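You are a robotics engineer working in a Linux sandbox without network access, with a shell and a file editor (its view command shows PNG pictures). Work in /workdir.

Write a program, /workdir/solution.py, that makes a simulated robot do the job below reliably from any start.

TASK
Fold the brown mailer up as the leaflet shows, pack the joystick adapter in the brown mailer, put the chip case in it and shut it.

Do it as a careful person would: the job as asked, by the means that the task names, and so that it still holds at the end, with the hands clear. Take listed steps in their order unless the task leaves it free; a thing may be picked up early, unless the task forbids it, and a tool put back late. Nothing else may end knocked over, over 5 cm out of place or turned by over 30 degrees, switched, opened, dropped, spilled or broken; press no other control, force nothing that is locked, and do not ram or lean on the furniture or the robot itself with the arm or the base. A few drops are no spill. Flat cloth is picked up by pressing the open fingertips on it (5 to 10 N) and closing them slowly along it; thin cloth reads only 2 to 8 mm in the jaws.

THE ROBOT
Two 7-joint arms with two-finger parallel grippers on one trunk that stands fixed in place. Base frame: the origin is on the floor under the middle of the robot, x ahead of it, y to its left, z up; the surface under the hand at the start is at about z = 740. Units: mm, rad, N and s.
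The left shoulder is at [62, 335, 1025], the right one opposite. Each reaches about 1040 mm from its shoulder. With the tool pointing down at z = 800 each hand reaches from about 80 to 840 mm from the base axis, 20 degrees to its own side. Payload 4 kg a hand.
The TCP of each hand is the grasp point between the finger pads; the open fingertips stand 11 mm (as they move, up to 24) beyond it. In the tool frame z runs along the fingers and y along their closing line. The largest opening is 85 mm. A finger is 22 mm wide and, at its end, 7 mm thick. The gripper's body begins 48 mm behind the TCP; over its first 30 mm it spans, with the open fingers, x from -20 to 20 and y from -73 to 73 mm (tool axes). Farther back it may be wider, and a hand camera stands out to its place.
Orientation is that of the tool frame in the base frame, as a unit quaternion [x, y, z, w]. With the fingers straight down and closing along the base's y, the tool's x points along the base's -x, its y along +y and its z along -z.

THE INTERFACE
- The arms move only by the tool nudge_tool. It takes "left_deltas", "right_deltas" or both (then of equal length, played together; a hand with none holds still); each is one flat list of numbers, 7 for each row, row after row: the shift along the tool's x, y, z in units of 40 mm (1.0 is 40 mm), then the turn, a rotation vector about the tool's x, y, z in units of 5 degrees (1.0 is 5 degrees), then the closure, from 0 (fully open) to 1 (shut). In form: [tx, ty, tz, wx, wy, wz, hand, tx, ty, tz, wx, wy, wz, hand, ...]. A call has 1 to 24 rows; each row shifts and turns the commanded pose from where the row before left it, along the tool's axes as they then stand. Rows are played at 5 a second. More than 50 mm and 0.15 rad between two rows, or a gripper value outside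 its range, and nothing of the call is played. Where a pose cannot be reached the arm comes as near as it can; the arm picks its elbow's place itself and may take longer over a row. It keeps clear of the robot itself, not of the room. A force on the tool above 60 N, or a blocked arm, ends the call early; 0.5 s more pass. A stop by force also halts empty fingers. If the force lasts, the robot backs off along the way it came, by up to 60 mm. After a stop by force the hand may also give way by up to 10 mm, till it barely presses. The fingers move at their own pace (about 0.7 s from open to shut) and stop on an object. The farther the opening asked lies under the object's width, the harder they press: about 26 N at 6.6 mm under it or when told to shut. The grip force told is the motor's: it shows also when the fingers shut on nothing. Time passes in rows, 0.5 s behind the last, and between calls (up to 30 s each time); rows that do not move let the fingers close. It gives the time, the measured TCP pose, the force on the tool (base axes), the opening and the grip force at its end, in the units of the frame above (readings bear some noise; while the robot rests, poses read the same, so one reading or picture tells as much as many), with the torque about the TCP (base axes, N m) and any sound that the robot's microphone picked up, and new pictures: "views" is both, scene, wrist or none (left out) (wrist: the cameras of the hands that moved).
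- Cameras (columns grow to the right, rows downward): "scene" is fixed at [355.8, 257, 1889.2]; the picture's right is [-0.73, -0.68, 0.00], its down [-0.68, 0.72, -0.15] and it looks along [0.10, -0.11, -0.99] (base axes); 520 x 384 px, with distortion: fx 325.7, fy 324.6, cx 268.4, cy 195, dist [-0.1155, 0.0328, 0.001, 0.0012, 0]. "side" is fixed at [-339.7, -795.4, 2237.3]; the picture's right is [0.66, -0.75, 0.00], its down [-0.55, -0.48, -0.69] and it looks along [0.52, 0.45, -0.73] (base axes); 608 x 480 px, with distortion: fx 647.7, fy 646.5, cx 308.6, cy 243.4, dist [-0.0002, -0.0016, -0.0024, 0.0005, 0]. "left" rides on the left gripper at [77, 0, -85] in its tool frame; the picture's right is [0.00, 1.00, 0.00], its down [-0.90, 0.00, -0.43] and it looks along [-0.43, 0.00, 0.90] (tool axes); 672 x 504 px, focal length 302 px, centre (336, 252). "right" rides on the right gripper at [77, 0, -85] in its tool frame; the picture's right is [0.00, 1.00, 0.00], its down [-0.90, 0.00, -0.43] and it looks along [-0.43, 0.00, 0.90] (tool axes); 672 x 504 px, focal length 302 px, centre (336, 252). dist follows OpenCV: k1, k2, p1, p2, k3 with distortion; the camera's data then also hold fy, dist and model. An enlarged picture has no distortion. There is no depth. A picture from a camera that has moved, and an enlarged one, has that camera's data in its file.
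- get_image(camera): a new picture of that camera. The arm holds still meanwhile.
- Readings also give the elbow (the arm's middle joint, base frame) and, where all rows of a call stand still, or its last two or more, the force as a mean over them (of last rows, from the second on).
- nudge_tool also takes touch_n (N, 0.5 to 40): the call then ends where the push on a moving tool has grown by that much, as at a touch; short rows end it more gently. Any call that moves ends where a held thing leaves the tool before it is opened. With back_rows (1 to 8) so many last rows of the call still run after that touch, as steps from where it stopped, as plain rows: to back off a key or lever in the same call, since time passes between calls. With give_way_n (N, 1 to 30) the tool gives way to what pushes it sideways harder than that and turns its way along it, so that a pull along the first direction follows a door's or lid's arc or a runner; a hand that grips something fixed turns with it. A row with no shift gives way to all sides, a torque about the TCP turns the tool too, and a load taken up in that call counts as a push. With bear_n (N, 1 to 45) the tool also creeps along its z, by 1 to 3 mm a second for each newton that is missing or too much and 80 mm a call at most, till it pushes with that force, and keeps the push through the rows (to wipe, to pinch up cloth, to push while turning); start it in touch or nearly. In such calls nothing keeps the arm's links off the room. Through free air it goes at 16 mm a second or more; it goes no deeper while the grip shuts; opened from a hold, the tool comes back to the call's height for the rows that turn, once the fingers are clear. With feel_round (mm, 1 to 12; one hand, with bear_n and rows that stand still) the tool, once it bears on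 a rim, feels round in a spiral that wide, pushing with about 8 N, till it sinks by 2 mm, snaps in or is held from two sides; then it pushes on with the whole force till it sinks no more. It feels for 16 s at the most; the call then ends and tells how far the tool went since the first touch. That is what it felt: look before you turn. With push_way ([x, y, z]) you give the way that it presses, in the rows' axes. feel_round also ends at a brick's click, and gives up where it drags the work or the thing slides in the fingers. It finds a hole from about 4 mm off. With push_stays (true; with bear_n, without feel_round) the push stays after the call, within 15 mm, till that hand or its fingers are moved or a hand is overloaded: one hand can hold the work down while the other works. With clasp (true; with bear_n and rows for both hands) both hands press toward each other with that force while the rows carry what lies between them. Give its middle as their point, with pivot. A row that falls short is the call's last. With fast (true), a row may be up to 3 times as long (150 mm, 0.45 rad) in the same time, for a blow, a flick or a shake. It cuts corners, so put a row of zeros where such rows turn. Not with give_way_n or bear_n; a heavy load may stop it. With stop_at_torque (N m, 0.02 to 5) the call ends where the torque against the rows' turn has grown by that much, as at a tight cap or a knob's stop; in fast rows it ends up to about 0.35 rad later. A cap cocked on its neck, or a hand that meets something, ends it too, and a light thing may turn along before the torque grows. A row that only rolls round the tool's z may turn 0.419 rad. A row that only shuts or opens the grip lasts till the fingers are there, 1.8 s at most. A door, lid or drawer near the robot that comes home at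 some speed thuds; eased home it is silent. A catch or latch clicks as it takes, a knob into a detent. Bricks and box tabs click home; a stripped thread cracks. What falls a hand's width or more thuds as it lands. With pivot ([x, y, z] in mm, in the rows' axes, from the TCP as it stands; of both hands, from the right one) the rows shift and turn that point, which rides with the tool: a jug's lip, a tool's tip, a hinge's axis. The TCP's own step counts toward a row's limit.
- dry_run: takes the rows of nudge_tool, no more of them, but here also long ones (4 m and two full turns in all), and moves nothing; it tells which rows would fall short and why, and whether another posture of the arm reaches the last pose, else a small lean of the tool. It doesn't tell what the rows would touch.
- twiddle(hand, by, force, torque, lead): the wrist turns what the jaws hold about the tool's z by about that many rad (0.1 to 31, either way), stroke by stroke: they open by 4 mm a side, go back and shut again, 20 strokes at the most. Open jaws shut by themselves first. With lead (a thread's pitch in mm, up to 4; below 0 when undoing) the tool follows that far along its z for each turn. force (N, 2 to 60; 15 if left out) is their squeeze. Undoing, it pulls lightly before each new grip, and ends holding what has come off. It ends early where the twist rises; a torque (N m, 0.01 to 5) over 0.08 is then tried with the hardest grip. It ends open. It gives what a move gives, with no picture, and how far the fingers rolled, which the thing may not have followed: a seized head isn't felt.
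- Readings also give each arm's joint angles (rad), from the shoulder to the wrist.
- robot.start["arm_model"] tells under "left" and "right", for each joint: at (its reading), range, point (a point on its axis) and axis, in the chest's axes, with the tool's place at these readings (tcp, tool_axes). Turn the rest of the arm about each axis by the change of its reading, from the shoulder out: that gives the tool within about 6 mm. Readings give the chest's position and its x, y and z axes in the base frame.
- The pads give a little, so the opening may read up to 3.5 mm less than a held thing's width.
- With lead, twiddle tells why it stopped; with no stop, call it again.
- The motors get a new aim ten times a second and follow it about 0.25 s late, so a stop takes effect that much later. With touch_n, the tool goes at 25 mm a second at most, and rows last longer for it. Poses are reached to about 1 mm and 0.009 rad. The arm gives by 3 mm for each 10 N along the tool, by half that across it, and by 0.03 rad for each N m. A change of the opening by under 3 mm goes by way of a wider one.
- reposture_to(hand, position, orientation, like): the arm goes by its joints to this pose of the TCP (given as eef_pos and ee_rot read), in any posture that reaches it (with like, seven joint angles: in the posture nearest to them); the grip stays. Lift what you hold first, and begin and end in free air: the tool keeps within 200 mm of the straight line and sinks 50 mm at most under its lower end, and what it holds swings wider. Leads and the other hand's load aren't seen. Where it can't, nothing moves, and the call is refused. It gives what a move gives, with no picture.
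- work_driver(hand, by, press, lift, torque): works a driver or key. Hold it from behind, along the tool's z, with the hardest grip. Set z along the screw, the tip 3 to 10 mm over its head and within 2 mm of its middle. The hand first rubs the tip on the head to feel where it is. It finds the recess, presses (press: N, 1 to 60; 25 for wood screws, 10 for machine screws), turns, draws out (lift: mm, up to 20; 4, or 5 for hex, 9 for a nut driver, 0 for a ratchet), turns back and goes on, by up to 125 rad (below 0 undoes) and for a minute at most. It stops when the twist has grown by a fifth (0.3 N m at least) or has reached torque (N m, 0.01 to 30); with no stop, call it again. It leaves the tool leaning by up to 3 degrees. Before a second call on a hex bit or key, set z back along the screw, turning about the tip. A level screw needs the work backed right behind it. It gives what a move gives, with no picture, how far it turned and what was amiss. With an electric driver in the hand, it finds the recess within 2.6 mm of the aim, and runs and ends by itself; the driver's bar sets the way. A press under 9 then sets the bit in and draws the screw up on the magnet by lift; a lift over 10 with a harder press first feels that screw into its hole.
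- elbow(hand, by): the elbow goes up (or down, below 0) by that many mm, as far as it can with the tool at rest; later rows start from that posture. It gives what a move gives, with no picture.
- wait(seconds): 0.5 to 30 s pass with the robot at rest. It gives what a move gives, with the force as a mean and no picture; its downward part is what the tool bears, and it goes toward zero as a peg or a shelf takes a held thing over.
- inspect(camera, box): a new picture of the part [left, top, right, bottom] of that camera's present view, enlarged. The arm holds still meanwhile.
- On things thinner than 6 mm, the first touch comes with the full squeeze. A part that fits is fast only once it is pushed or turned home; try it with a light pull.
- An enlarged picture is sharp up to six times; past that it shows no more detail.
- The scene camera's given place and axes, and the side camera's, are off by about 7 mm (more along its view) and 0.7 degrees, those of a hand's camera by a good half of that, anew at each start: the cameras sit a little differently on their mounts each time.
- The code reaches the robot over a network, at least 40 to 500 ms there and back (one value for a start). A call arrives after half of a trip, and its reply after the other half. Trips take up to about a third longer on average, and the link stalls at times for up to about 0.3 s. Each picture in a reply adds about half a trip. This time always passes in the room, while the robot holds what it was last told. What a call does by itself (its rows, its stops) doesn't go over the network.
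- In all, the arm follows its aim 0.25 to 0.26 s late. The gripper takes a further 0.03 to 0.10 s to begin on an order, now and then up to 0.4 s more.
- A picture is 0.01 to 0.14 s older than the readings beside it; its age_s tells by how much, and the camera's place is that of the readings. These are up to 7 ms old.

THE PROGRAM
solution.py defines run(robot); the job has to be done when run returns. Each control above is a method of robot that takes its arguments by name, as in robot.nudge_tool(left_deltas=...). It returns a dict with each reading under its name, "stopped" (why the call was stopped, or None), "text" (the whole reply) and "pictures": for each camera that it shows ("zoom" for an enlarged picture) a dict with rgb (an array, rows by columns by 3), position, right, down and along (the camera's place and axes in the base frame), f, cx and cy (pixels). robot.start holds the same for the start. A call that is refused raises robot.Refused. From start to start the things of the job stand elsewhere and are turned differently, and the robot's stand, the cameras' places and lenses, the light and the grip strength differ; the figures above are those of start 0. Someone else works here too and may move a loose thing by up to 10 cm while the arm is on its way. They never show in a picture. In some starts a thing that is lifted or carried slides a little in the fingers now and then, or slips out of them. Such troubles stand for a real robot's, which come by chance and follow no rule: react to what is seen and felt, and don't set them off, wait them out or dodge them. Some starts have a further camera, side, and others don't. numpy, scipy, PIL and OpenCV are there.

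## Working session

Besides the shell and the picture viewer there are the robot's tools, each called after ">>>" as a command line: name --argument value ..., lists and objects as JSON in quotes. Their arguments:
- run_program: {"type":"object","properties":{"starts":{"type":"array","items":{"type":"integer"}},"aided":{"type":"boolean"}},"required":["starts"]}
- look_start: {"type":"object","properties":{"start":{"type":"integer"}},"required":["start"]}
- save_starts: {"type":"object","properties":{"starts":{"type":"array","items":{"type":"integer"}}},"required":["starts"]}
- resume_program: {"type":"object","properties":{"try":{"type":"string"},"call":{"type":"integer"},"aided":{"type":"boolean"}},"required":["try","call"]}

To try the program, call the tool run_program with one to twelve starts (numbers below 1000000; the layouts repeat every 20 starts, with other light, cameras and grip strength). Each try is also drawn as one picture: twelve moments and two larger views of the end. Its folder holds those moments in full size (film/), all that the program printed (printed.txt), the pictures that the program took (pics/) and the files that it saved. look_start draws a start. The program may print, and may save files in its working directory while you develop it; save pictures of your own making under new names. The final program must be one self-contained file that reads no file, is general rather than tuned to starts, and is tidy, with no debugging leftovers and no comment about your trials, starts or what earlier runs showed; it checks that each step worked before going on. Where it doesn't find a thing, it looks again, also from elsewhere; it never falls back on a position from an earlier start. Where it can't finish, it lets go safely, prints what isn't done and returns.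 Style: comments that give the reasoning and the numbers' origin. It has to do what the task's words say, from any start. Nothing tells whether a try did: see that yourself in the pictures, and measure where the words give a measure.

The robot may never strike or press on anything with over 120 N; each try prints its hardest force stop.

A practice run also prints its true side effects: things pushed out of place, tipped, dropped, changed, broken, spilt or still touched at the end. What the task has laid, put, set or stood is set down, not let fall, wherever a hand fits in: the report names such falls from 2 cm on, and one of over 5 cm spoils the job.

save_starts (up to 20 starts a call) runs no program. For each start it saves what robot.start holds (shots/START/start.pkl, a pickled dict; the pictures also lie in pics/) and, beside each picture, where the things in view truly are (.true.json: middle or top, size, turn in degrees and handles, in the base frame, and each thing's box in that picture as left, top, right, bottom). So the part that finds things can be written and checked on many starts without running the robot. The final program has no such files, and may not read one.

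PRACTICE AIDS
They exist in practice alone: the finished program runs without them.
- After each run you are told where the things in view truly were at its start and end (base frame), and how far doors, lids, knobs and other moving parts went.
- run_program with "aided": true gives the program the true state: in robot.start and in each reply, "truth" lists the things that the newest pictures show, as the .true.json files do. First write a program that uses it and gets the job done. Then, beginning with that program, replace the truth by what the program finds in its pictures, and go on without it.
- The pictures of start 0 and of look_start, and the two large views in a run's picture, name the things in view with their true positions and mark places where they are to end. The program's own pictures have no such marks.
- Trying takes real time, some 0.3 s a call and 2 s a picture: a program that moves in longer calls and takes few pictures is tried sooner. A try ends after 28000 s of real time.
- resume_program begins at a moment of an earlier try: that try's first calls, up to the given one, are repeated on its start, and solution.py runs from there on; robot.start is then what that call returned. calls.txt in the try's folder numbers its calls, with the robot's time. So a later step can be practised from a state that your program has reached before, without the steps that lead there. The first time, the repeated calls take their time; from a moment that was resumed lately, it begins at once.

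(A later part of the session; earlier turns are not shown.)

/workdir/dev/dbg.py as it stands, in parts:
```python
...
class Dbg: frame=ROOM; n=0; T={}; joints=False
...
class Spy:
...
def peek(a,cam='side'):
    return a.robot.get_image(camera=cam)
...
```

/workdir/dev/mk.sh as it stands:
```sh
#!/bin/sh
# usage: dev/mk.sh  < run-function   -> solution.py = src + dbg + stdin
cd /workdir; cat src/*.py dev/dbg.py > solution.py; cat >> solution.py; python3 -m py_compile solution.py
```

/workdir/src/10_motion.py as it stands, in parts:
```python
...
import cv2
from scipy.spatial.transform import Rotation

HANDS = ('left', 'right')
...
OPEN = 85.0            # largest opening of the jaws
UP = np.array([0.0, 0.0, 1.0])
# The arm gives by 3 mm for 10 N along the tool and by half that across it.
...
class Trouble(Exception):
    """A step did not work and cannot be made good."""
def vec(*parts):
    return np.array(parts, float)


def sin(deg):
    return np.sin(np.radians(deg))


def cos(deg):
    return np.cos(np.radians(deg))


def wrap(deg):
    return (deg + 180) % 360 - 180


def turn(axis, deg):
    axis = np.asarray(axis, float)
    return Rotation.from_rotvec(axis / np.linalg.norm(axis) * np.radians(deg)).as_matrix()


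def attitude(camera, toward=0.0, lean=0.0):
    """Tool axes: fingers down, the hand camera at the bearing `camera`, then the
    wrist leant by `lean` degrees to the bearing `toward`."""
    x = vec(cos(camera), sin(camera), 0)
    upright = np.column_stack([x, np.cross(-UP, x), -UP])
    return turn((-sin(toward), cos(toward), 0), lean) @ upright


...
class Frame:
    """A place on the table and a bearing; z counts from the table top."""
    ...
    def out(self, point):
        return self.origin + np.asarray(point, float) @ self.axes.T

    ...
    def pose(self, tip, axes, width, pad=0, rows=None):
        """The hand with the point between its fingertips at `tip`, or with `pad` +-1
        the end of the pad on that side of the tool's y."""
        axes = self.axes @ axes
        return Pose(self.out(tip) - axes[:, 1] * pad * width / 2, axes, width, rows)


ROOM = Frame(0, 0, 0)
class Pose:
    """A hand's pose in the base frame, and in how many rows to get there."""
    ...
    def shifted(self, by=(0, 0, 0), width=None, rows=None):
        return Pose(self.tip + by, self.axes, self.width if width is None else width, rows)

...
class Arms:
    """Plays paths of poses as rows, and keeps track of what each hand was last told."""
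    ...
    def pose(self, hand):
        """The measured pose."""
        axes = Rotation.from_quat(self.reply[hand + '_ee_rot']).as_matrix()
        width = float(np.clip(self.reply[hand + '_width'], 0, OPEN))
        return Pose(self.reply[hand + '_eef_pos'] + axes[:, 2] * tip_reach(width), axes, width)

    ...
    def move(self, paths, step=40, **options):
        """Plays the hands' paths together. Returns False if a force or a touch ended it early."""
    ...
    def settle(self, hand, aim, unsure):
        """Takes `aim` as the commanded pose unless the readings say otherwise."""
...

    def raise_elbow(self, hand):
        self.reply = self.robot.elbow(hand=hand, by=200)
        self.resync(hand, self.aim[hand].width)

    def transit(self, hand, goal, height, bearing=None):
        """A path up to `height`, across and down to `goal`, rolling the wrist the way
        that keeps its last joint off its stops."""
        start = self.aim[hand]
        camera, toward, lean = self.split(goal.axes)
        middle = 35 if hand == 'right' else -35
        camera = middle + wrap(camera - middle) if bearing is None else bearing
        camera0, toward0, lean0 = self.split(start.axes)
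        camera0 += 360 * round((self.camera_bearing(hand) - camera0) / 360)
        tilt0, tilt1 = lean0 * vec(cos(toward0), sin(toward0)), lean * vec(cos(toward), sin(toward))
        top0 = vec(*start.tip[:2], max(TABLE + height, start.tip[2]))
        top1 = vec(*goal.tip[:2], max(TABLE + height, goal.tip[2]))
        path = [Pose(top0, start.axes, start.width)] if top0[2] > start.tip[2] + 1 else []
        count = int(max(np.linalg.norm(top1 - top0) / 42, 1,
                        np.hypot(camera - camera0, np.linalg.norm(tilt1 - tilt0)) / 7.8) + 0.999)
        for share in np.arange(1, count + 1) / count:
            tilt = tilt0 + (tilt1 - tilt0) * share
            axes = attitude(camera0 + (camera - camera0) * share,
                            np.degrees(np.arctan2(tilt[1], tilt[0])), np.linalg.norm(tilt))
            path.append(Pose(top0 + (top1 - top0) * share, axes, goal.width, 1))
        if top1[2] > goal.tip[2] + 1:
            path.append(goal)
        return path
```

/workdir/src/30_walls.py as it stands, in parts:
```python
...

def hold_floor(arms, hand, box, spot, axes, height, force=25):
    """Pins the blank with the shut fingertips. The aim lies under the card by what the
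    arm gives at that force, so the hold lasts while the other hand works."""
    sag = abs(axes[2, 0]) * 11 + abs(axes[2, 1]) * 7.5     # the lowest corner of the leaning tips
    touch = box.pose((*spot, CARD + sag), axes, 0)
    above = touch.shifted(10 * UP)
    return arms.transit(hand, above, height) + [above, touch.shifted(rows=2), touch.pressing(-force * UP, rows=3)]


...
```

View /workdir/shots/15/pics/000_side.png

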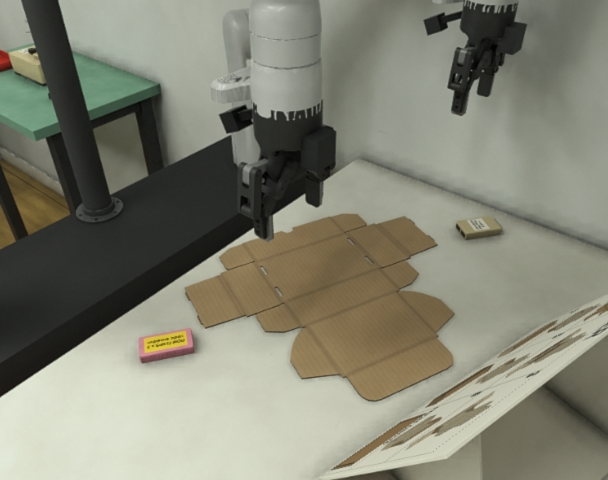

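```bash
cd /workdir; python3 - <<'E'
s=open('src/10_motion.py').read()
s=s.replace("from scipy.spatial.transform import Rotation\n","from scipy.optimize import least_squares\nfrom scipy.spatial.transform import Rotation\n")
old=s[s.index("    def raise_elbow"):s.index("    def transit")]
new='''    def set_elbow(self, hand, inward=0.0):
        """Swings the elbow, with the tool at rest in free air, to `inward` mm inside the
        upright plane through shoulder and wrist. Rolls and leans carry it outward bit
        by bit, and there is a wall beside the table."""
        model = self.robot.start['arm_model'][hand]
        side = 1 if hand == 'left' else -1

        def chain(angles):
            axes, shift, joints = np.eye(3), np.zeros(3), []
            for point, axis, angle, at in zip(model['point'], model['axis'], angles, model['at']):
                joints.append(axes @ point + shift)
                step = turn(axis, np.degrees(angle - at))
                axes, shift = axes @ step, shift + axes @ (point - step @ point)
            shoulder, elbow, wrist = joints[1], joints[3], joints[5]
            across = np.cross(wrist - shoulder, UP) * side
            return axes @ model['tcp'] + shift, axes, (elbow - shoulder) @ across / np.linalg.norm(across)

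        now = np.array(self.reply[hand + '_joint angles'])
        tcp, axes, offset = chain(now)
        if abs(offset - inward) < 30:
            return

        def error(angles):
            other = chain(angles)
            return np.r_[other[0] - tcp, 300 * Rotation.from_matrix(axes.T @ other[1]).as_rotvec(),
                         0.2 * (other[2] - inward)]

        low, high = np.array(model['range']).T
        like = least_squares(error, np.clip(now, low + 0.11, high - 0.11), bounds=(low + 0.1, high - 0.1)).x
        aim = self.aim[hand]
        try:
            self.reply = self.robot.reposture_to(
                hand=hand, position=aim.tcp.tolist(), like=like.tolist(),
                orientation=Rotation.from_matrix(aim.axes).as_quat().tolist())
        except self.robot.Refused:
            return
        self.settle(hand, aim, False)

'''
s=s.replace(old,new)
open('src/10_motion.py','w').write(s)
E
cat > src/20_blank.py <<'E'


# ---------------------------------------------------------------- the mailer
# Its frame: u along the length, v toward the lid, from the middle of the floor.
# Sizes are those of the die-cut blank; hinges lie in the middle of the 3 mm card.
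CARD = 3.0
WALL_V = 56.5          # front and back hinges
WALL = 60.0            # height of the front wall
LID_END = 282.0        # far edge of the tuck flap
HALF_OUTLINE = [(0, -116.5), (90, -116.5), (113, -115), (141.5, -100), (141.5, -57.5), (154.5, -57.5),
                (161, -54), (219, -51), (219, 51), (161, 54), (154.5, 57.5), (141.5, 57.5), (141.5, 100),
                (113, 115), (88, 117), (107, 135), (124, 151), (133.5, 167), (133.5, 203), (82, 220),
                (77, 227), (77, 265), (72, 277), (60, 282), (0, 282)]
OUTLINE = np.array(HALF_OUTLINE + [(-u, v) for u, v in HALF_OUTLINE[-2:0:-1]])
NOOK = (141.5, 57.5)   # the inside corner between an ear and a side wall
WORK_YAW = -105.0      # lid away from the robot, and a little toward the right arm
SHOULDER = {'left': vec(62, 335), 'right': vec(62, -335)}


def work_place(edge, yaw):
    """Where the flat blank lies best at this yaw: short of the leaflet, which stands
    440 mm or more behind the table's edge, its floor on the table, and within reach."""
    depth = (OUTLINE @ (cos(yaw), -sin(yaw))).max()
    return Frame(min(edge + 425 - depth, max(435, edge + 70)), -10, yaw)


def slide_route(box, edge):
    """Places of the blank: straight to the middle of the table, then round, the way
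    that does not swing the lid over the robot."""
    yaw = wrap(box.yaw + 90) - 90
    first = work_place(edge, yaw)
    count = int(np.hypot(first.x - box.x, first.y - box.y) / 20) + 1
    route = [Frame(box.x + (first.x - box.x) * s, box.y + (first.y - box.y) * s, yaw)
             for s in np.arange(count) / count]
    return route + [work_place(edge, a) for a in np.linspace(yaw, WORK_YAW, int(abs(yaw - WORK_YAW) / 6) + 2)]


def peg(box, nook, axes, clear=0.0, height=0.6):
    """The shut fingertips, 22 by 15 mm, standing in one of the four nooks."""
    half = np.abs(box.axes.T @ axes)[:2, :2] @ (11, 7.5)
    return Pose(box.out((*(nook * (NOOK + half + clear)), height)), axes, 0)


def pegs_fit(box, nook):
    """Whether the left hand can stand in this nook and the right one opposite."""
    left, right = (box.out((*(side * nook * (NOOK + vec(12, 12))), 0))[:2] for side in (1, -1))
    spans = [np.linalg.norm(spot - SHOULDER[hand]) for hand, spot in zip(HANDS, (left, right))]
    return left[1] - right[1] > 25 and min(left[0], right[0]) > 225 and 270 < min(spans) and max(spans) < 700


def slide_leg(arms, route):
    """Cages the blank between two fingertips in opposite nooks and carries it along the
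    route as far as that hold lasts. Returns the rest of the route."""
    def lasts(nook):
        return next((i for i, box in enumerate(route) if not pegs_fit(box, nook)), len(route))

    nook = max((vec(u, v) for u in (-1, 1) for v in (-1, 1)), key=lasts)
    leg = route[:lasts(nook)]
    if len(leg) < 2:
        raise Trouble('the blank lies out of reach')
    axes = attitude(WORK_YAW + 90)
    nooks = dict(zip(HANDS, (nook, -nook)))
    arms.move({hand: arms.transit(hand, peg(leg[0], n, axes, 9, 60), 120) for hand, n in nooks.items()})
    for hand in HANDS:
        arms.set_elbow(hand, 40)
    arms.move({hand: [peg(leg[0], n, axes, 9, 8), peg(leg[0], n, axes, 9).shifted(rows=3),
                      peg(leg[0], n, axes, 0.3).shifted(rows=3)]
               + [peg(box, n, axes, 0.3).shifted(rows=1) for box in leg + leg[-1:] * 2]
               + [peg(leg[-1], n, axes, 6).shifted(rows=2), peg(leg[-1], n, axes, 6, 60)]
               for hand, n in nooks.items()})
    return route[len(leg) - 1:]
E
python3 - <<'E'
s=open('/workdir/src/30_walls.py').read()
s=s[s.index("def hold_floor"):]
open('/workdir/src/30_walls.py','w').write("\n\n"+s)
E
cat > dev/edges.py <<'E'
# table edge per layout (from the rectified scene pictures), keyed by mailer centre
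EDGES={(528,219):385,(513,129):305,(605,67):375,(477,174):325,(507,218):295,(583,62):280,(546,13):375,(513,213):350,(577,237):405,(403,192):215,(453,212):270,(563,175):410,(478,192):305,(469,41):225,(530,235):350,(380,136):240,(478,65):315,(551,73):320,(516,124):325,(461,148):255}
def true_edge(box): return EDGES[min(EDGES,key=lambda k:np.hypot(k[0]-box.x,k[1]-box.y))]
E
sed -i 's#dev/dbg.py >#dev/dbg.py dev/edges.py >#' dev/mk.sh
sh dev/mk.sh <<'E'
E
python3 - <<'E'
import json,glob
exec(open('/workdir/solution.py').read())
for s in range(20):
    T={t['name']:t for f in glob.glob(f'/workdir/shots/{s}/pics/*.true.json') for t in json.load(open(f))['things']}
    t=T['brown mailer']; box=Frame(*t['centre'][:2],t['yaw']); e=true_edge(box); route=slide_route(box,e); o=[]
    while len(route)>1:
        lasts=lambda nook: next((i for i,b in enumerate(route) if not pegs_fit(b,nook)),len(route))
        nook=max((vec(u,v) for u in(-1,1) for v in(-1,1)),key=lasts); n=lasts(nook)
        o.append((nook,n,round(route[n-1].yaw)))
        if n<2: o.append('FAIL'); break
        route=route[n-1:]
    print(s,e,round(route[-1].x),o)
E
```

```text
0 385 455 [(array([-1.,  1.]), 26, -105)]
1 305 435 [(array([-1., -1.]), 14, -105)]
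2 375 445 [(array([1., 1.]), 17, -16), (array([-1.,  1.]), 16, -105)]
3 325 435 [(array([-1., -1.]), 20, -105)]
4 295 432 [(array([-1., -1.]), 15, -105)]
5 280 417 [(array([ 1., -1.]), 21, -164), (array([-1., -1.]), 11, -105)]
6 375 445 [(array([1., 1.]), 11, -16), (array([-1.,  1.]), 16, -105)]
7 350 435 [(array([-1.,  1.]), 21, -105)]
8 405 475 [(array([-1., -1.]), 17, -105)]
9 215 352 [(array([-1., -1.]), 26, -105)]
10 270 407 [(array([-1., -1.]), 19, -105)]
11 410 480 [(array([-1., -1.]), 15, -105)]
12 305 435 [(array([-1., -1.]), 16, -105)]
13 225 362 [(array([1., 1.]), 14, -19), (array([-1.,  1.]), 16, -105)]
14 350 435 [(array([-1., -1.]), 16, -105)]
15 240 377 [(array([-1., -1.]), 11, -105)]
16 315 435 [(array([-1., -1.]), 11, -105)]
17 320 435 [(array([-1.,  1.]), 22, -105)]
18 325 435 [(array([-1.,  1.]), 22, -105)]
19 255 392 [(array([-1.,  1.]), 22, -105)]
```

```bash
cd /workdir; cat > src/50_items.py <<'E'


def grasp_axes(hand, item):
    """Fingers down and closing across the item, in the roll that suits the wrist."""
    middle = 35 if hand == 'right' else -35
    camera = item.yaw + 90
    if abs(wrap(camera - middle)) > 90:
        camera += 180
    return attitude(camera)


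def pick(arms, hand, item):
    axes = grasp_axes(hand, item)
    at = vec(item.x, item.y, 0)
    arms.move({hand: arms.transit(hand, ROOM.pose(at + 60 * UP, axes, 70), 120)})
    arms.move({hand: [ROOM.pose(at + 12 * UP, axes, 70), ROOM.pose(at + 9 * UP, axes, 70, rows=2),
                      ROOM.pose(at + 2.5 * UP, axes, 0, rows=1), ROOM.pose(at + 2.5 * UP, axes, 0, rows=4),
                      ROOM.pose(at + 60 * UP, axes, 0, rows=3)]})


def park(arms, hand, spot):
    axes = attitude(spot.yaw + 90)
    at = vec(spot.x, spot.y, 0)
    arms.move({hand: arms.transit(hand, ROOM.pose(at + 20 * UP, axes, 0), 60)
               + [ROOM.pose(at + 2.5 * UP, axes, 0, rows=3), ROOM.pose(at + 2.5 * UP, axes, 0, rows=1)]})
    arms.move({hand: [ROOM.pose(at + 7 * UP, axes, 60, rows=1), ROOM.pose(at + 7 * UP, axes, 60, rows=2),
                      ROOM.pose(at + 80 * UP, axes, 60)]})
E
cat > dev/stage0.py <<'E'
def stage0(a):
    T=Dbg.T
    t=T['brown mailer']; box=Frame(*t['centre'][:2],t['yaw']); edge=true_edge(box)
    t=T['chip case']; chip=Frame(*t['centre'][:2],t['yaw'])
    pick(a,'right',chip); park(a,'right',Frame(max(edge+70,340),-345,-90))
    route=slide_route(box,edge)
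    while len(route)>1: route=slide_leg(a,route)
    Dbg.frame=route[-1]
    return route[-1]
E
sed -i 's#dev/edges.py >#dev/edges.py dev/stage0.py >#' dev/mk.sh
sh dev/mk.sh <<'E'
def run(robot):
    a=Arms(Spy(robot)); box=stage0(a); peek(a,'scene'); peek(a)
E
```

```text
(no output)
```

>>> run_program --starts '[13,8]' --aided true

```text
start 13: the program ran to its end; ended at 40 s after 15 calls; force stops 0; side effects: none; picture: runs/024_start13/film.png
truly, at the start (base frame, mm): brown mailer middle [469.0, 41.0, 741.0], turned 33.0 degrees; joystick adapter middle [519.0, 412.0, 748.0], turned 4.0 degrees; brown mailer inside top [466.0, 45.0, 743.0], turned 33.0 degrees; chip case middle [474.0, -206.0, 748.0], turned -108.0 degrees; brown mailer left front ear middle [419.0, -93.0, 741.0], turned to -0.0 degrees (shut 90.0, open 0.0); brown mailer front wall middle [516.0, -31.0, 741.0], turned to 0.0 degrees (shut 90.0, open 0.0); brown mailer right lid wing middle [461.0, 243.0, 741.0], turned to 0.0 degrees (shut 90.0, open 0.0); brown mailer right back ear middle [518.0, 176.0, 741.0], turned to 0.0 degrees (shut 90.0, open 0.0); brown mailer lid middle [374.0, 186.0, 741.0], turned to -0.0 degrees (shut 90.0, open 0.0); brown mailer left outer wall middle [365.0, -27.0, 741.0], turned to -0.0 degrees (shut 90.0, open 0.0); brown mailer tuck flap middle [329.0, 254.0, 741.0], turned to -0.0 degrees (shut 90.0, open 0.0); brown mailer right front ear middle [612.0, 33.0, 741.0], turned to -0.0 degrees (shut 90.0, open 0.0); brown mailer left wall top middle [337.0, -45.0, 741.0], turned to 0.0 degrees (shut 90.0, open 0.0); brown mailer back wall middle [421.0, 114.0, 741.0], turned to -0.0 degrees (shut 90.0, open 0.0); brown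 mailer left inner wall middle [309.0, -63.0, 741.0], turned to 0.0 degrees (shut 90.0, open 0.0); brown mailer right wall top middle [601.0, 128.0, 741.0], turned to 0.0 degrees (shut 90.0, open 0.0)
truly, at the end (base frame, mm): brown mailer middle [504.0, 11.0, 742.0], turned 1.0 degrees; joystick adapter middle [519.0, 412.0, 748.0], turned 4.0 degrees; brown mailer inside top [504.0, 15.0, 743.0], turned 1.0 degrees; chip case middle [340.0, -345.0, 748.0], turned -90.0 degrees; brown mailer back wall middle [503.0, 99.0, 742.0], turned to -0.0 degrees (shut 90.0, open 0.0); brown mailer lid middle [501.0, 184.0, 742.0], turned to 0.0 degrees (shut 90.0, open 0.0); brown mailer left back ear middle [388.0, 95.0, 742.0], turned to 0.4 degrees (shut 90.0, open 0.0); brown mailer left lid wing middle [397.0, 183.0, 742.0], turned to 0.4 degrees (shut 90.0, open 0.0); brown mailer right back ear middle [617.0, 99.0, 742.0], turned to 0.3 degrees (shut 90.0, open 0.0); brown mailer left outer wall middle [380.0, 9.0, 742.0], turned to 0.0 degrees (shut 90.0, open 0.0); brown mailer right lid wing middle [606.0, 186.0, 742.0], turned to 0.2 degrees (shut 90.0, open 0.0); brown mailer tuck flap middle [500.0, 266.0, 742.0], turned to 0.1 degrees (shut 90.0, open 0.0); brown mailer left front ear middle [391.0, -76.0, 742.0], turned to 0.1 degrees (shut 90.0, open 0.0); brown mailer left inner wall middle [313.0, 8.0, 742.0], turned to 0.1 degrees (shut 90.0, open 0.0); brown mailer left wall top middle [346.0, 9.0, 742.0], turned to -0.1 degrees (shut 90.0, open 0.0); brown mailer right outer wall middle [628.0, 13.0, 742.0], turned to 0.0 degrees (shut 90.0, open 0.0)
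truly, parts that move: brown mailer left front ear turns from 90 (shut) to 0 (open) degrees: -0 at the start, -0 to 0.1 on the way, 0.1 at the end; brown mailer front wall turns from 90 (shut) to 0 (open) degrees: 0 at the start, 0 to 0.1 on the way, 0.1 at the end; brown mailer right lid wing turns from 90 (shut) to 0 (open) degrees: 0 at the start, 0 to 0.2 on the way, 0.2 at the end; brown mailer right back ear turns from 90 (shut) to 0 (open) degrees: 0 at the start, 0 to 0.3 on the way, 0.3 at the end; brown mailer lid turns from 90 (shut) to 0 (open) degrees: -0 at the start, -0 to -0 on the way, 0 at the end; brown mailer left outer wall turns from 90 (shut) to 0 (open) degrees: -0 at the start, -0 to 0.1 on the way, 0 at the end; brown mailer tuck flap turns from 90 (shut) to 0 (open) degrees: -0 at the start, -0 to 0.1 on the way, 0.1 at the end; brown mailer right front ear turns from 90 (shut) to 0 (open) degrees: -0 at the start, -0 to 0.1 on the way, 0.1 at the end
#2 7s r [ 474.4 -206.9   58.8] d[ 0.4 -0.9 -1.2] e0 F[0.3 0.1 0.3] w70.7 ey-243   
#3 10s r [ 473.6 -205.9   61.4] d[-0.4  0.1  1.4] e0 F[ 0.3  0.7 -0.3] w38.1 ey-242   
#4 12s r [ 339.5 -345.     3.9] d[-0.5 -0.   1.4] e0 F[ 0.2  0.3 -0.3] w38.1 J4=2.40 ey-343   
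#5 14s r [ 340.2 -345.    80.5] d[ 0.2 -0.   0.5] e0 F[0.2 0.3 0. ] w59.9 J4=2.33 ey-333   
#7 21s l [562.  197.1  58.9] d[-0.7  0.3 -1.1] e0 F[ 0.3 -0.3 -0.2] w0.0 ey234   
#7 21s r [ 375.5 -115.2   59. ] d[ 0.2 -0.3 -1. ] e0 F[ 0.3  0.  -0.9] w0.0 ey-214   
#10 30s l [598.7   7.6  59.9] d[-1.1  0.8 -0.1] e0 F[ 0.7  0.1 -0.4] w0.0 ey132   
#10 30s r [252.4 -26.3  60.2] d[-0.2  0.5  0.2] e0 F[1.6 0.2 0.2] w0.0 ey-145   
#11 32s l [296.4 113.1  58.4] d[-0.5  0.3 -1.6] e0 F[-0.3 -0.3 -0.9] w0.0 ey199   
#11 32s r [ 555.2 -133.2   60. ] d[-0.4 -0.4 -0. ] e0 F[-0.8 -0.4 -0.4] w0.0 ey-168   
#13 40s l [474.4 120.9  59.8] d[ 0.3  0.5 -0.2] e0 F[ 0.  -0.7  0. ] w0.0 ey203   
#13 40s r [ 249.5 -140.7   59.9] d[-0.5 -0.2 -0.1] e0 F[-0.1  0.8 -0.5] w0.0 J4=2.40 ey-196   
#14 pic
    T  M[-57.  131.6   2. ] y106.0 t0
#15 pic
    T  M[-57.  131.6   2. ] y106.0 t0

start 8: the program ran to its end; ended at 35 s after 12 calls; force stops 0; side effects: none; picture: runs/024_start8/film.png
truly, at the start (base frame, mm): brown mailer middle [577.0, 237.0, 741.0], turned -97.0 degrees; joystick adapter middle [716.0, 511.0, 748.0], turned -14.0 degrees; brown mailer inside top [581.0, 236.0, 743.0], turned -97.0 degrees; chip case middle [595.0, -46.0, 748.0], turned -153.0 degrees; teal club t-shirt middle [718.0, -457.0, 766.0]; brown mailer left inner wall middle [601.0, 426.0, 741.0], turned to 0.0 degrees (shut 90.0, open 0.0); brown mailer left front ear middle [507.0, 361.0, 741.0], turned to -0.0 degrees (shut 90.0, open 0.0); brown mailer left wall top middle [597.0, 393.0, 741.0], turned to 0.0 degrees (shut 90.0, open 0.0); brown mailer left outer wall middle [593.0, 360.0, 741.0], turned to -0.0 degrees (shut 90.0, open 0.0); folded club t-shirt middle [627.0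, -813.0, 771.0], turned -89.0 degrees; folded club t-shirt middle [636.0, -808.0, 750.0], turned -91.0 degrees; brown mailer left back ear middle [677.0, 340.0, 741.0], turned to 0.0 degrees (shut 90.0, open 0.0); brown mailer front wall middle [491.0, 247.0, 741.0], turned to 0.0 degrees (shut 90.0, open 0.0)
truly, at the end (base frame, mm): brown mailer middle [476.0, -9.0, 742.0], turned -105.0 degrees; joystick adapter middle [716.0, 511.0, 748.0], turned -14.0 degrees; brown mailer inside top [480.0, -10.0, 743.0], turned -105.0 degrees; chip case middle [474.0, -345.0, 748.0], turned 90.0 degrees; brown mailer left front ear middle [423.0, 124.0, 742.0], turned to -0.0 degrees (shut 90.0, open 0.0); brown mailer right back ear middle [530.0, -142.0, 742.0], turned to 0.0 degrees (shut 90.0, open 0.0); brown mailer right wall top middle [436.0, -161.0, 742.0], turned to 0.1 degrees (shut 90.0, open 0.0); brown mailer left wall top middle [517.0, 144.0, 742.0], turned to 0.1 degrees (shut 90.0, open 0.0); brown mailer left outer wall middle [508.0, 111.0, 742.0], turned to -0.0 degrees (shut 90.0, open 0.0); brown mailer right inner wall middle [427.0, -194.0, 742.0], turned to 0.0 degrees (shut 90.0, open 0.0); brown mailer right outer wall middle [445.0, -129.0, 742.0], turned to -0.0 degrees (shut 90.0, open 0.0); brown mailer left inner wall middle [525.0, 176.0, 742.0], turned to 0.0 degrees (shut 90.0, open 0.0); brown mailer right lid wing middle [617.0, -154.0, 742.0], turned to 0.0 degrees (shut 90.0, open 0.0); brown mailer front wall middle [393.0, 13.0, 742.0], turned to 0.0 degrees (shut 90.0, open 0.0); brown mailer back wall middle [561.0, -31.0, 742.0], turned to -0.0 degrees (shut 90.0, open 0.0); brown mailer right front ear middle [364.0, -98.0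, 742.0], turned to 0.0 degrees (shut 90.0, open 0.0)
truly, parts that move: brown mailer left inner wall turns from 90 (shut) to 0 (open) degrees: 0 at the start, 0 to 0 on the way, 0 at the end; brown mailer left front ear turns from 90 (shut) to 0 (open) degrees: -0 at the start, -0 to -0 on the way, -0 at the end; brown mailer left wall top turns from 90 (shut) to 0 (open) degrees: 0 at the start, 0 to 0.1 on the way, 0.1 at the end; brown mailer left outer wall turns from 90 (shut) to 0 (open) degrees: -0 at the start, -0 to -0 on the way, -0 at the end; brown mailer left back ear turns from 90 (shut) to 0 (open) degrees: 0 at the start, 0 to 0 on the way, 0 at the end; brown mailer front wall turns from 90 (shut) to 0 (open) degrees: 0 at the start, 0 to 0.1 on the way, 0 at the end; brown mailer right inner wall turns from 90 (shut) to 0 (open) degrees: 0 at the start, 0 to 0 on the way, 0 at the end; brown mailer right wall top turns from 90 (shut) to 0 (open) degrees: 0 at the start, 0 to 0.1 on the way, 0.1 at the end
#2 9s r [593.5 -45.9  60.3] d[-1.5  0.1  0.3] e0 F[ 0.  -0.1 -0.4] w70.6 ey-235   
#3 12s r [593.8 -47.4  60.9] d[-1.2 -1.4  0.9] e0 F[ 0.8 -0.3 -0.1] w38.1 ey-237   
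#4 17s r [ 474.3 -345.5    3.4] d[-0.7 -0.5  0.9] e0 F[-0.2  0.  -1.1] w38.1 ey-334   
#5 19s r [ 474.7 -344.5   79.7] d[-0.3  0.5 -0.3] e0 F[ 0.2  1.2 -1.5] w60.0 ey-331   
#7 26s l [519.2 405.4  59.6] d[ 0.6  0.6 -0.4] e0 F[0.  0.  0.7] w0.0 ey369   
#7 26s r [631.8  71.1  60.3] d[-3.7  1.9  0.3] e0 F[-0.6 -0.3 -0.4] w0.2 ey-102   
#10 34s l [440.2 159.1  58.7] d[-2.9  0.1 -1.3] e0 F[ 0.8 -0.1 -0.6] w0.0 ey198   
#10 34s r [ 507.4 -181.4   61. ] d[ 0.6 -2.4  1. ] e0 F[ 0.  -0.4 -1.5] w0.2 ey-233   
#11 pic
    T  M[-1.2  0.7  2. ] y0.0 t0
#12 pic
    T  M[-1.2  0.7  2. ] y0.0 t0
```

View /workdir/runs/024_start13/film.png

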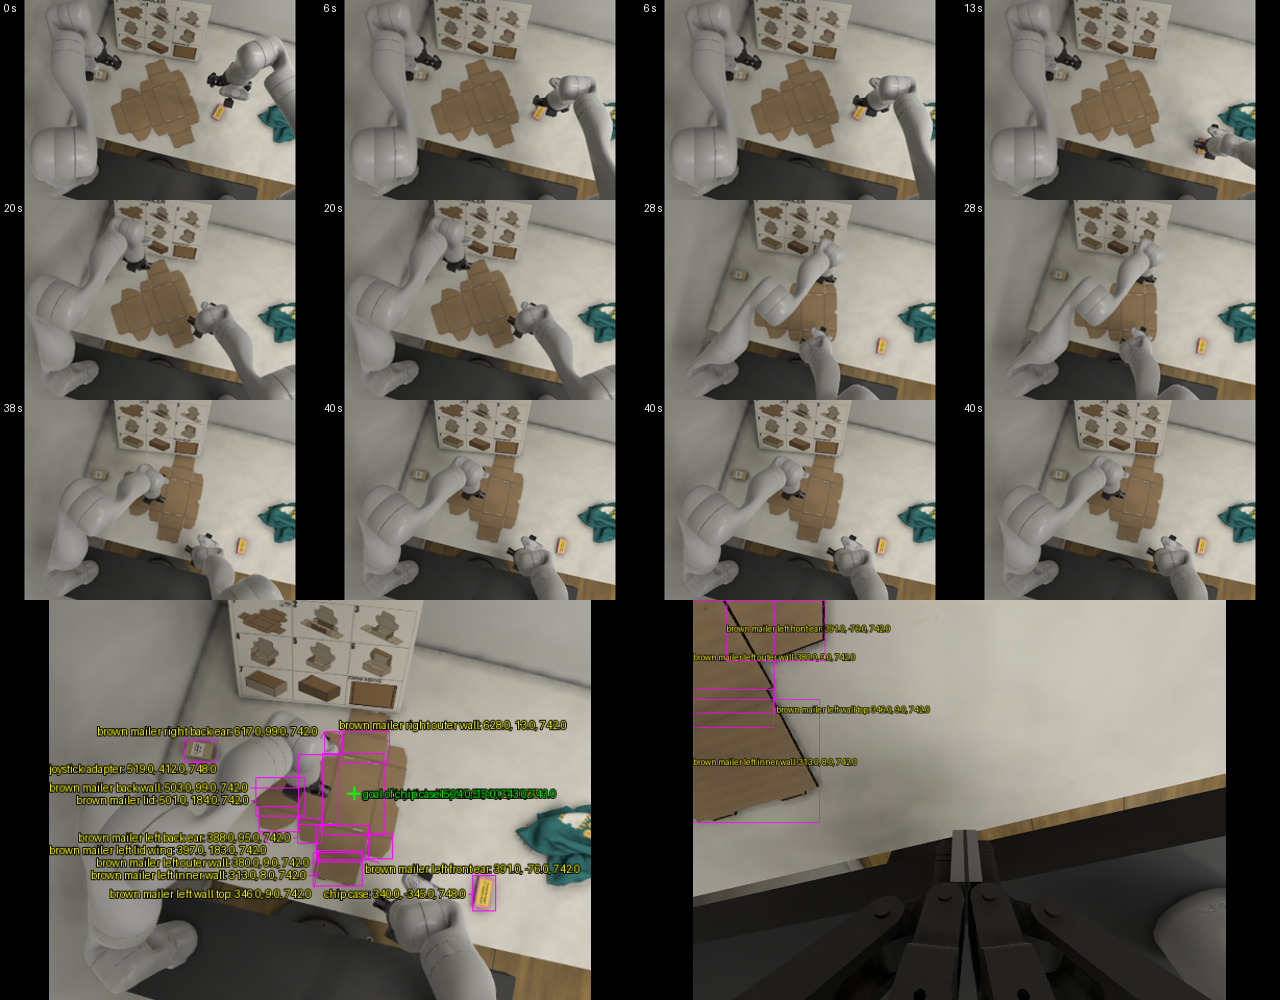

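```bash
cd /workdir; python3 - <<'E'
s=open('src/20_blank.py').read()
old=s[s.index("    arms.move({hand: [peg(leg[0], n, axes, 9, 8)"):s.index("    return route[len(leg) - 1:]")]
new='''    arms.move({hand: [peg(leg[0], n, axes, 9, 8), peg(leg[0], n, axes, 9).shifted(rows=3),
                      peg(leg[0], n, axes, 0.3).shifted(rows=3)] for hand, n in nooks.items()})
    for i in range(0, len(leg), 5):
        Dbg.frame = leg[i:i + 5][-1]
        arms.move({hand: [peg(box, n, axes, 0.3).shifted(rows=1) for box in leg[i:i + 5]] for hand, n in nooks.items()}, views='wrist')
    arms.move({hand: [peg(leg[-1], n, axes, 6).shifted(rows=2), peg(leg[-1], n, axes, 6, 60)]
               for hand, n in nooks.items()})
'''
open('src/20_blank.py','w').write(s.replace(old,new))
E
sh dev/mk.sh <<'E'
def run(robot):
    a=Arms(Spy(robot)); box=stage0(a); peek(a,'scene')
E
```

```text
(no output)
```

>>> run_program --starts '[13]' --aided true

```text
start 13: the program ran to its end; ended at 43 s after 21 calls; force stops 0; side effects: none; picture: runs/025_start13/film.png
truly, at the start (base frame, mm): brown mailer middle [469.0, 41.0, 741.0], turned 33.0 degrees; joystick adapter middle [519.0, 412.0, 748.0], turned 4.0 degrees; brown mailer inside top [466.0, 45.0, 743.0], turned 33.0 degrees; chip case middle [474.0, -206.0, 748.0], turned -108.0 degrees; brown mailer left front ear middle [419.0, -93.0, 741.0], turned to -0.0 degrees (shut 90.0, open 0.0); brown mailer front wall middle [516.0, -31.0, 741.0], turned to 0.0 degrees (shut 90.0, open 0.0); brown mailer right lid wing middle [461.0, 243.0, 741.0], turned to 0.0 degrees (shut 90.0, open 0.0); brown mailer right back ear middle [518.0, 176.0, 741.0], turned to 0.0 degrees (shut 90.0, open 0.0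); brown mailer lid middle [374.0, 186.0, 741.0], turned to -0.0 degrees (shut 90.0, open 0.0); brown mailer left outer wall middle [365.0, -27.0, 741.0], turned to -0.0 degrees (shut 90.0, open 0.0); brown mailer tuck flap middle [329.0, 254.0, 741.0], turned to -0.0 degrees (shut 90.0, open 0.0); brown mailer right front ear middle [612.0, 33.0, 741.0], turned to -0.0 degrees (shut 90.0, open 0.0); brown mailer left wall top middle [337.0, -45.0, 741.0], turned to 0.0 degrees (shut 90.0, open 0.0); brown mailer back wall middle [421.0, 114.0, 741.0], turned to -0.0 degrees (shut 90.0, open 0.0); brown mailer left inner wall middle [309.0, -63.0, 741.0], turned to 0.0 degrees (shut 90.0, open 0.0); brown mailer right wall top middle [601.0, 128.0, 741.0], turned to 0.0 degrees (shut 90.0, open 0.0)
truly, at the end (base frame, mm): brown mailer middle [491.0, -4.0, 742.0], turned -17.0 degrees; joystick adapter middle [519.0, 412.0, 748.0], turned 4.0 degrees; brown mailer inside top [492.0, 0.0, 743.0], turned -17.0 degrees; chip case middle [340.0, -345.0, 748.0], turned -90.0 degrees; brown mailer back wall middle [517.0, 80.0, 742.0], turned to -0.0 degrees (shut 90.0, open 0.0); brown mailer left back ear middle [407.0, 112.0, 742.0], turned to 0.1 degrees (shut 90.0, open 0.0); brown mailer left lid wing middle [442.0, 193.0, 742.0], turned to 0.3 degrees (shut 90.0, open 0.0); brown mailer lid middle [542.0, 161.0, 742.0], turned to 0.0 degrees (shut 90.0, open 0.0); brown mailer left outer wall middle [373.0, 33.0, 742.0], turned to 0.0 degrees (shut 90.0, open 0.0); brown mailer left front ear middle [356.0, -52.0, 742.0], turned to 0.9 degrees (shut 90.0, open 0.0); brown mailer tuck flap middle [566.0, 239.0, 742.0], turned to 0.0 degrees (shut 90.0, open 0.0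); brown mailer left wall top middle [340.0, 43.0, 742.0], turned to -0.1 degrees (shut 90.0, open 0.0); brown mailer right lid wing middle [642.0, 131.0, 742.0], turned to 0.2 degrees (shut 90.0, open 0.0); brown mailer right back ear middle [626.0, 44.0, 742.0], turned to 0.2 degrees (shut 90.0, open 0.0); brown mailer left inner wall middle [309.0, 53.0, 742.0], turned to 0.1 degrees (shut 90.0, open 0.0); brown mailer front wall middle [466.0, -86.0, 742.0], turned to 0.1 degrees (shut 90.0, open 0.0)
truly, parts that move: brown mailer left front ear turns from 90 (shut) to 0 (open) degrees: -0 at the start, -0 to 1.5 on the way, 0.9 at the end; brown mailer front wall turns from 90 (shut) to 0 (open) degrees: 0 at the start, 0 to 0.1 on the way, 0.1 at the end; brown mailer right lid wing turns from 90 (shut) to 0 (open) degrees: 0 at the start, 0 to 0.2 on the way, 0.2 at the end; brown mailer right back ear turns from 90 (shut) to 0 (open) degrees: 0 at the start, 0 to 0.2 on the way, 0.2 at the end; brown mailer lid turns from 90 (shut) to 0 (open) degrees: -0 at the start, -0 to 0.1 on the way, 0 at the end; brown mailer left outer wall turns from 90 (shut) to 0 (open) degrees: -0 at the start, -0 to -0 on the way, 0 at the end; brown mailer tuck flap turns from 90 (shut) to 0 (open) degrees: -0 at the start, -0 to -0 on the way, 0 at the end; brown mailer right front ear turns from 90 (shut) to 0 (open) degrees: -0 at the start, -0 to 0.1 on the way, 0.1 at the end
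2.4 196.9  59. ] d[-0.3  0.  -1. ] e0 F[-0.1 -0.2 -0.4] w0.0 ey234   
#7 21s r [ 375.6 -114.6   59.4] d[ 0.3  0.3 -0.6] e0 F[ 0.3  0.  -0.9] w0.0 ey-214   
#9 25s l [560.1 184.2   0.4] d[-0.  -0.6 -0.2] e0 F[ 0.1  0.5 -0.2] w0.0 ey216   
#9 25s r [ 377.7 -103.2    0.7] d[-0.2 -0.3  0.1] e0 F[-0.5  0.4 -0.3] w0.0 ey-157   
#10 26s l [153.9  71.1  -0.2] d[-0.8  0.1 -0.8] e0 F[-0.1  0.4 -0.7] w0.0 ey186   
#10 26s r [-155.4  -71.4    0.9] d[-0.7 -0.4  0.3] e0 F[ 0.2 -0.1 -0.3] w0.0 ey-186   
    T  M[-1.2  5.5  2. ] y0.0 t0 lfe=1
#11 28s l [154.3  68.9   2.8] d[-0.3  0.4  2.2] e0 F[-1.4  2.4  6.5] w0.0 ey152   
#11 28s r [-154.3  -69.2    2.8] d[ 0.3 -0.6  2.2] e0 F[-0.2 -3.7  7.8] w0.0 ey-142   
    T  M[-1.4  5.1  2. ] y12.8 t0
#12 29s l [153.3  66.1   2.7] d[0.  0.1 2.1] e0 F[-1.8  1.   6.2] w0.0 ey121   
#12 29s r [-152.8  -67.1    2.8] d[ 0.4 -1.1  2.2] e0 F[ 2.9 -3.6  9.1] w0.0 ey-101   
    T  M[-6.3 11.6  2. ] y25.8 t0
#13 31s l [158.4  71.7  59.4] d[-0.5  0.  -0.6] e0 F[0.9 1.7 0.3] w0.0 ey130   
#13 31s r [-159.1  -72.8   59.9] d[-0.2 -1.1 -0.1] e0 F[ 0.2 -0.5  1. ] w0.0 ey-146   
#14 34s l [-163.1   75.3   59.3] d[-1.1  0.6 -0.7] e0 F[-0.1  0.9  0.6] w0.0 ey201   
#14 34s r [162.7 -74.5  59.7] d[ 0.7  0.2 -0.3] e0 F[ 0.4 -0.5  0.2] w0.0 ey-167   
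#15 36s l [-153.3   66.7   -0. ] d[-0.   0.7 -0.6] e0 F[0.9 0.6 1.3] w0.0 ey159   
#15 36s r [153.4 -65.3  -0.1] d[ 0.2  0.7 -0.7] e0 F[-0.5 -0.1  1.5] w0.0 ey-150   
#16 38s l [-155.9   69.7   -0. ] d[-0.9  0.2 -0.6] e0 F[ 0.3 -0.5 -0.8] w0.0 ey191   
#16 38s r [155.3 -69.2   0.4] d[ 0.3  0.3 -0.2] e0 F[ 1.1 -0.1 -0.2] w0.0 ey-174   
    T  M[ 9.  44.2  2. ] y38.8 t0
#17 39s l [-154.2   71.2    1.8] d[-0.   0.1  1.2] e0 F[-0.2 -1.5  2.7] w0.0 ey205   
#17 39s r [154.5 -71.9   1. ] d[ 0.2 -0.8  0.4] e0 F[ 0.1 -0.   0.2] w0.0 ey-187   
    T  M[  5.7 106.    2. ] y60.5 t0
#18 41s l [-151.7   68.4    2.6] d[-1.4 -1.1  2. ] e0 F[-2.2 -3.1  8.1] w0.0 ey186   
#18 41s r [150.5 -69.    1.2] d[0.2 0.5 0.6] e0 F[ 1.1 -0.2  0.3] w0.0 J4=2.41 ey-162   
    T  M[-32.8 120.3   2. ] y84.2 t0
#19 42s l [-150.7   67.7    2.7] d[-1.4 -1.1  2.1] e0 F[-3.3 -2.8  7.2] w0.0 ey183   
#19 42s r [149.5 -68.6   0.6] d[ 0.2  0.2 -0. ] e0 F[-1.3 -0.1  1.1] w0.0 J4=2.42 ey-155   
    T  M[-38.6 121.    2. ] y89.0 t0
#20 43s l [-155.8   74.1   60.8] d[-0.8 -0.4  0.8] e0 F[-0.7 -0.5  1.3] w0.0 ey202   
#20 43s r [154.4 -74.3  60. ] d[-0.6  0.2 -0. ] e0 F[0.2 0.6 0.1] w0.0 J4=2.40 ey-193   
#21 pic
    T  M[-39.2 123.    2. ] y88.0 t0
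```

```bash
cd /workdir; python3 - <<'E'
s=open('src/20_blank.py').read()
s=s[:s.index("def peg(")]
s=s.replace("/ 6) + 2)]","/ 5) + 2)]")
s+='''def peg(box, nook, roll, edge, clear=0.3, height=None):
    """The outer finger of the open jaws standing in one of the four nooks, its pad on the
    ear's edge and its side on the side wall's. A lean of 4 degrees keeps the other
    finger off the card. It brushes the table, except where it must clear the table's edge."""
    spot = nook * (NOOK + vec(0, 11) + clear)
    if height is None:
        height = np.interp(box.out((*spot, 0))[0] - edge, (15, 45), (1.0, -0.3))
    axes = attitude(90 * roll, 90 - 90 * nook[0], 4)
    return box.pose((*spot, height), axes, OPEN, np.sign(axes[0, 1]) * nook[0])


def pegs_fit(box, nook):
    """Whether the left hand can stand in this nook and the right one opposite."""
    left, right = (box.out((*(side * nook * (121, 69)), 0))[:2] for side in (1, -1))
    spans = [np.linalg.norm(spot - SHOULDER[hand]) for hand, spot in zip(HANDS, (left, right))]
    return left[1] - right[1] > 25 and min(left[0], right[0]) > 250 and 270 < min(spans) and max(spans) < 690


def slide_leg(arms, route, edge):
    """Cages the blank between two fingers in opposite nooks and carries it along the
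    route as far as that hold lasts. Returns the rest of the route."""
    def lasts(nook):
        return next((i for i, box in enumerate(route) if not pegs_fit(box, nook)), len(route))

    nook = max((vec(u, v) for u in (-1, 1) for v in (-1, 1)), key=lasts)
    leg = route[:lasts(nook)]
    if len(leg) < 2:
        raise Trouble('the blank lies out of reach')
    there, along = {}, {}
    for hand, own in zip(HANDS, (nook, -nook)):
        middle = (leg[0].yaw + leg[-1].yaw) / 2
        roll = 1 if abs(wrap(middle + 90 - EASY_ROLL[hand])) < 90 else -1
        bearing = EASY_ROLL[hand] + wrap(middle + 90 * roll - EASY_ROLL[hand]) + leg[0].yaw - middle
        there[hand] = arms.transit(hand, peg(leg[0], own, roll, edge, 9, 60), 120, bearing)
        along[hand] = ([peg(leg[0], own, roll, edge, 9, 8), peg(leg[0], own, roll, edge, 9).shifted(rows=3),
                        peg(leg[0], own, roll, edge).shifted(rows=3)]
                       + [peg(box, own, roll, edge).shifted(rows=1) for box in leg + leg[-1:] * 2]
                       + [peg(leg[-1], own, roll, edge, 5).shifted(rows=2), peg(leg[-1], own, roll, edge, 5, 60)])
    arms.move(there)
    for hand in HANDS:
        arms.set_elbow(hand, 40)
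    Dbg.frame = leg[-1]
    arms.move(along, views='wrist')
    return route[len(leg) - 1:]
'''
open('src/20_blank.py','w').write(s)
s=open('src/10_motion.py').read()
s=s.replace("        middle = 35 if hand == 'right' else -35\n        camera = middle + wrap(camera - middle) if bearing is None else bearing\n","        camera = EASY_ROLL[hand] + wrap(camera - EASY_ROLL[hand]) if bearing is None else bearing\n")
s=s.replace("UP = np.array","EASY_ROLL = {'left': -35.0, 'right': 35.0}     # camera bearing with the last joint in mid range\nUP = np.array",1)
open('src/10_motion.py','w').write(s)
s=open('src/50_items.py').read()
s=s.replace("    middle = 35 if hand == 'right' else -35\n","").replace("camera - middle","camera - EASY_ROLL[hand]")
open('src/50_items.py','w').write(s)
E
sed -i 's/slide_leg(a,route)/slide_leg(a,route,edge)/' dev/stage0.py
sh dev/mk.sh <<'E'
def run(robot):
    a=Arms(Spy(robot)); box=stage0(a); peek(a,'scene')
E
```

```text
(no output)
```

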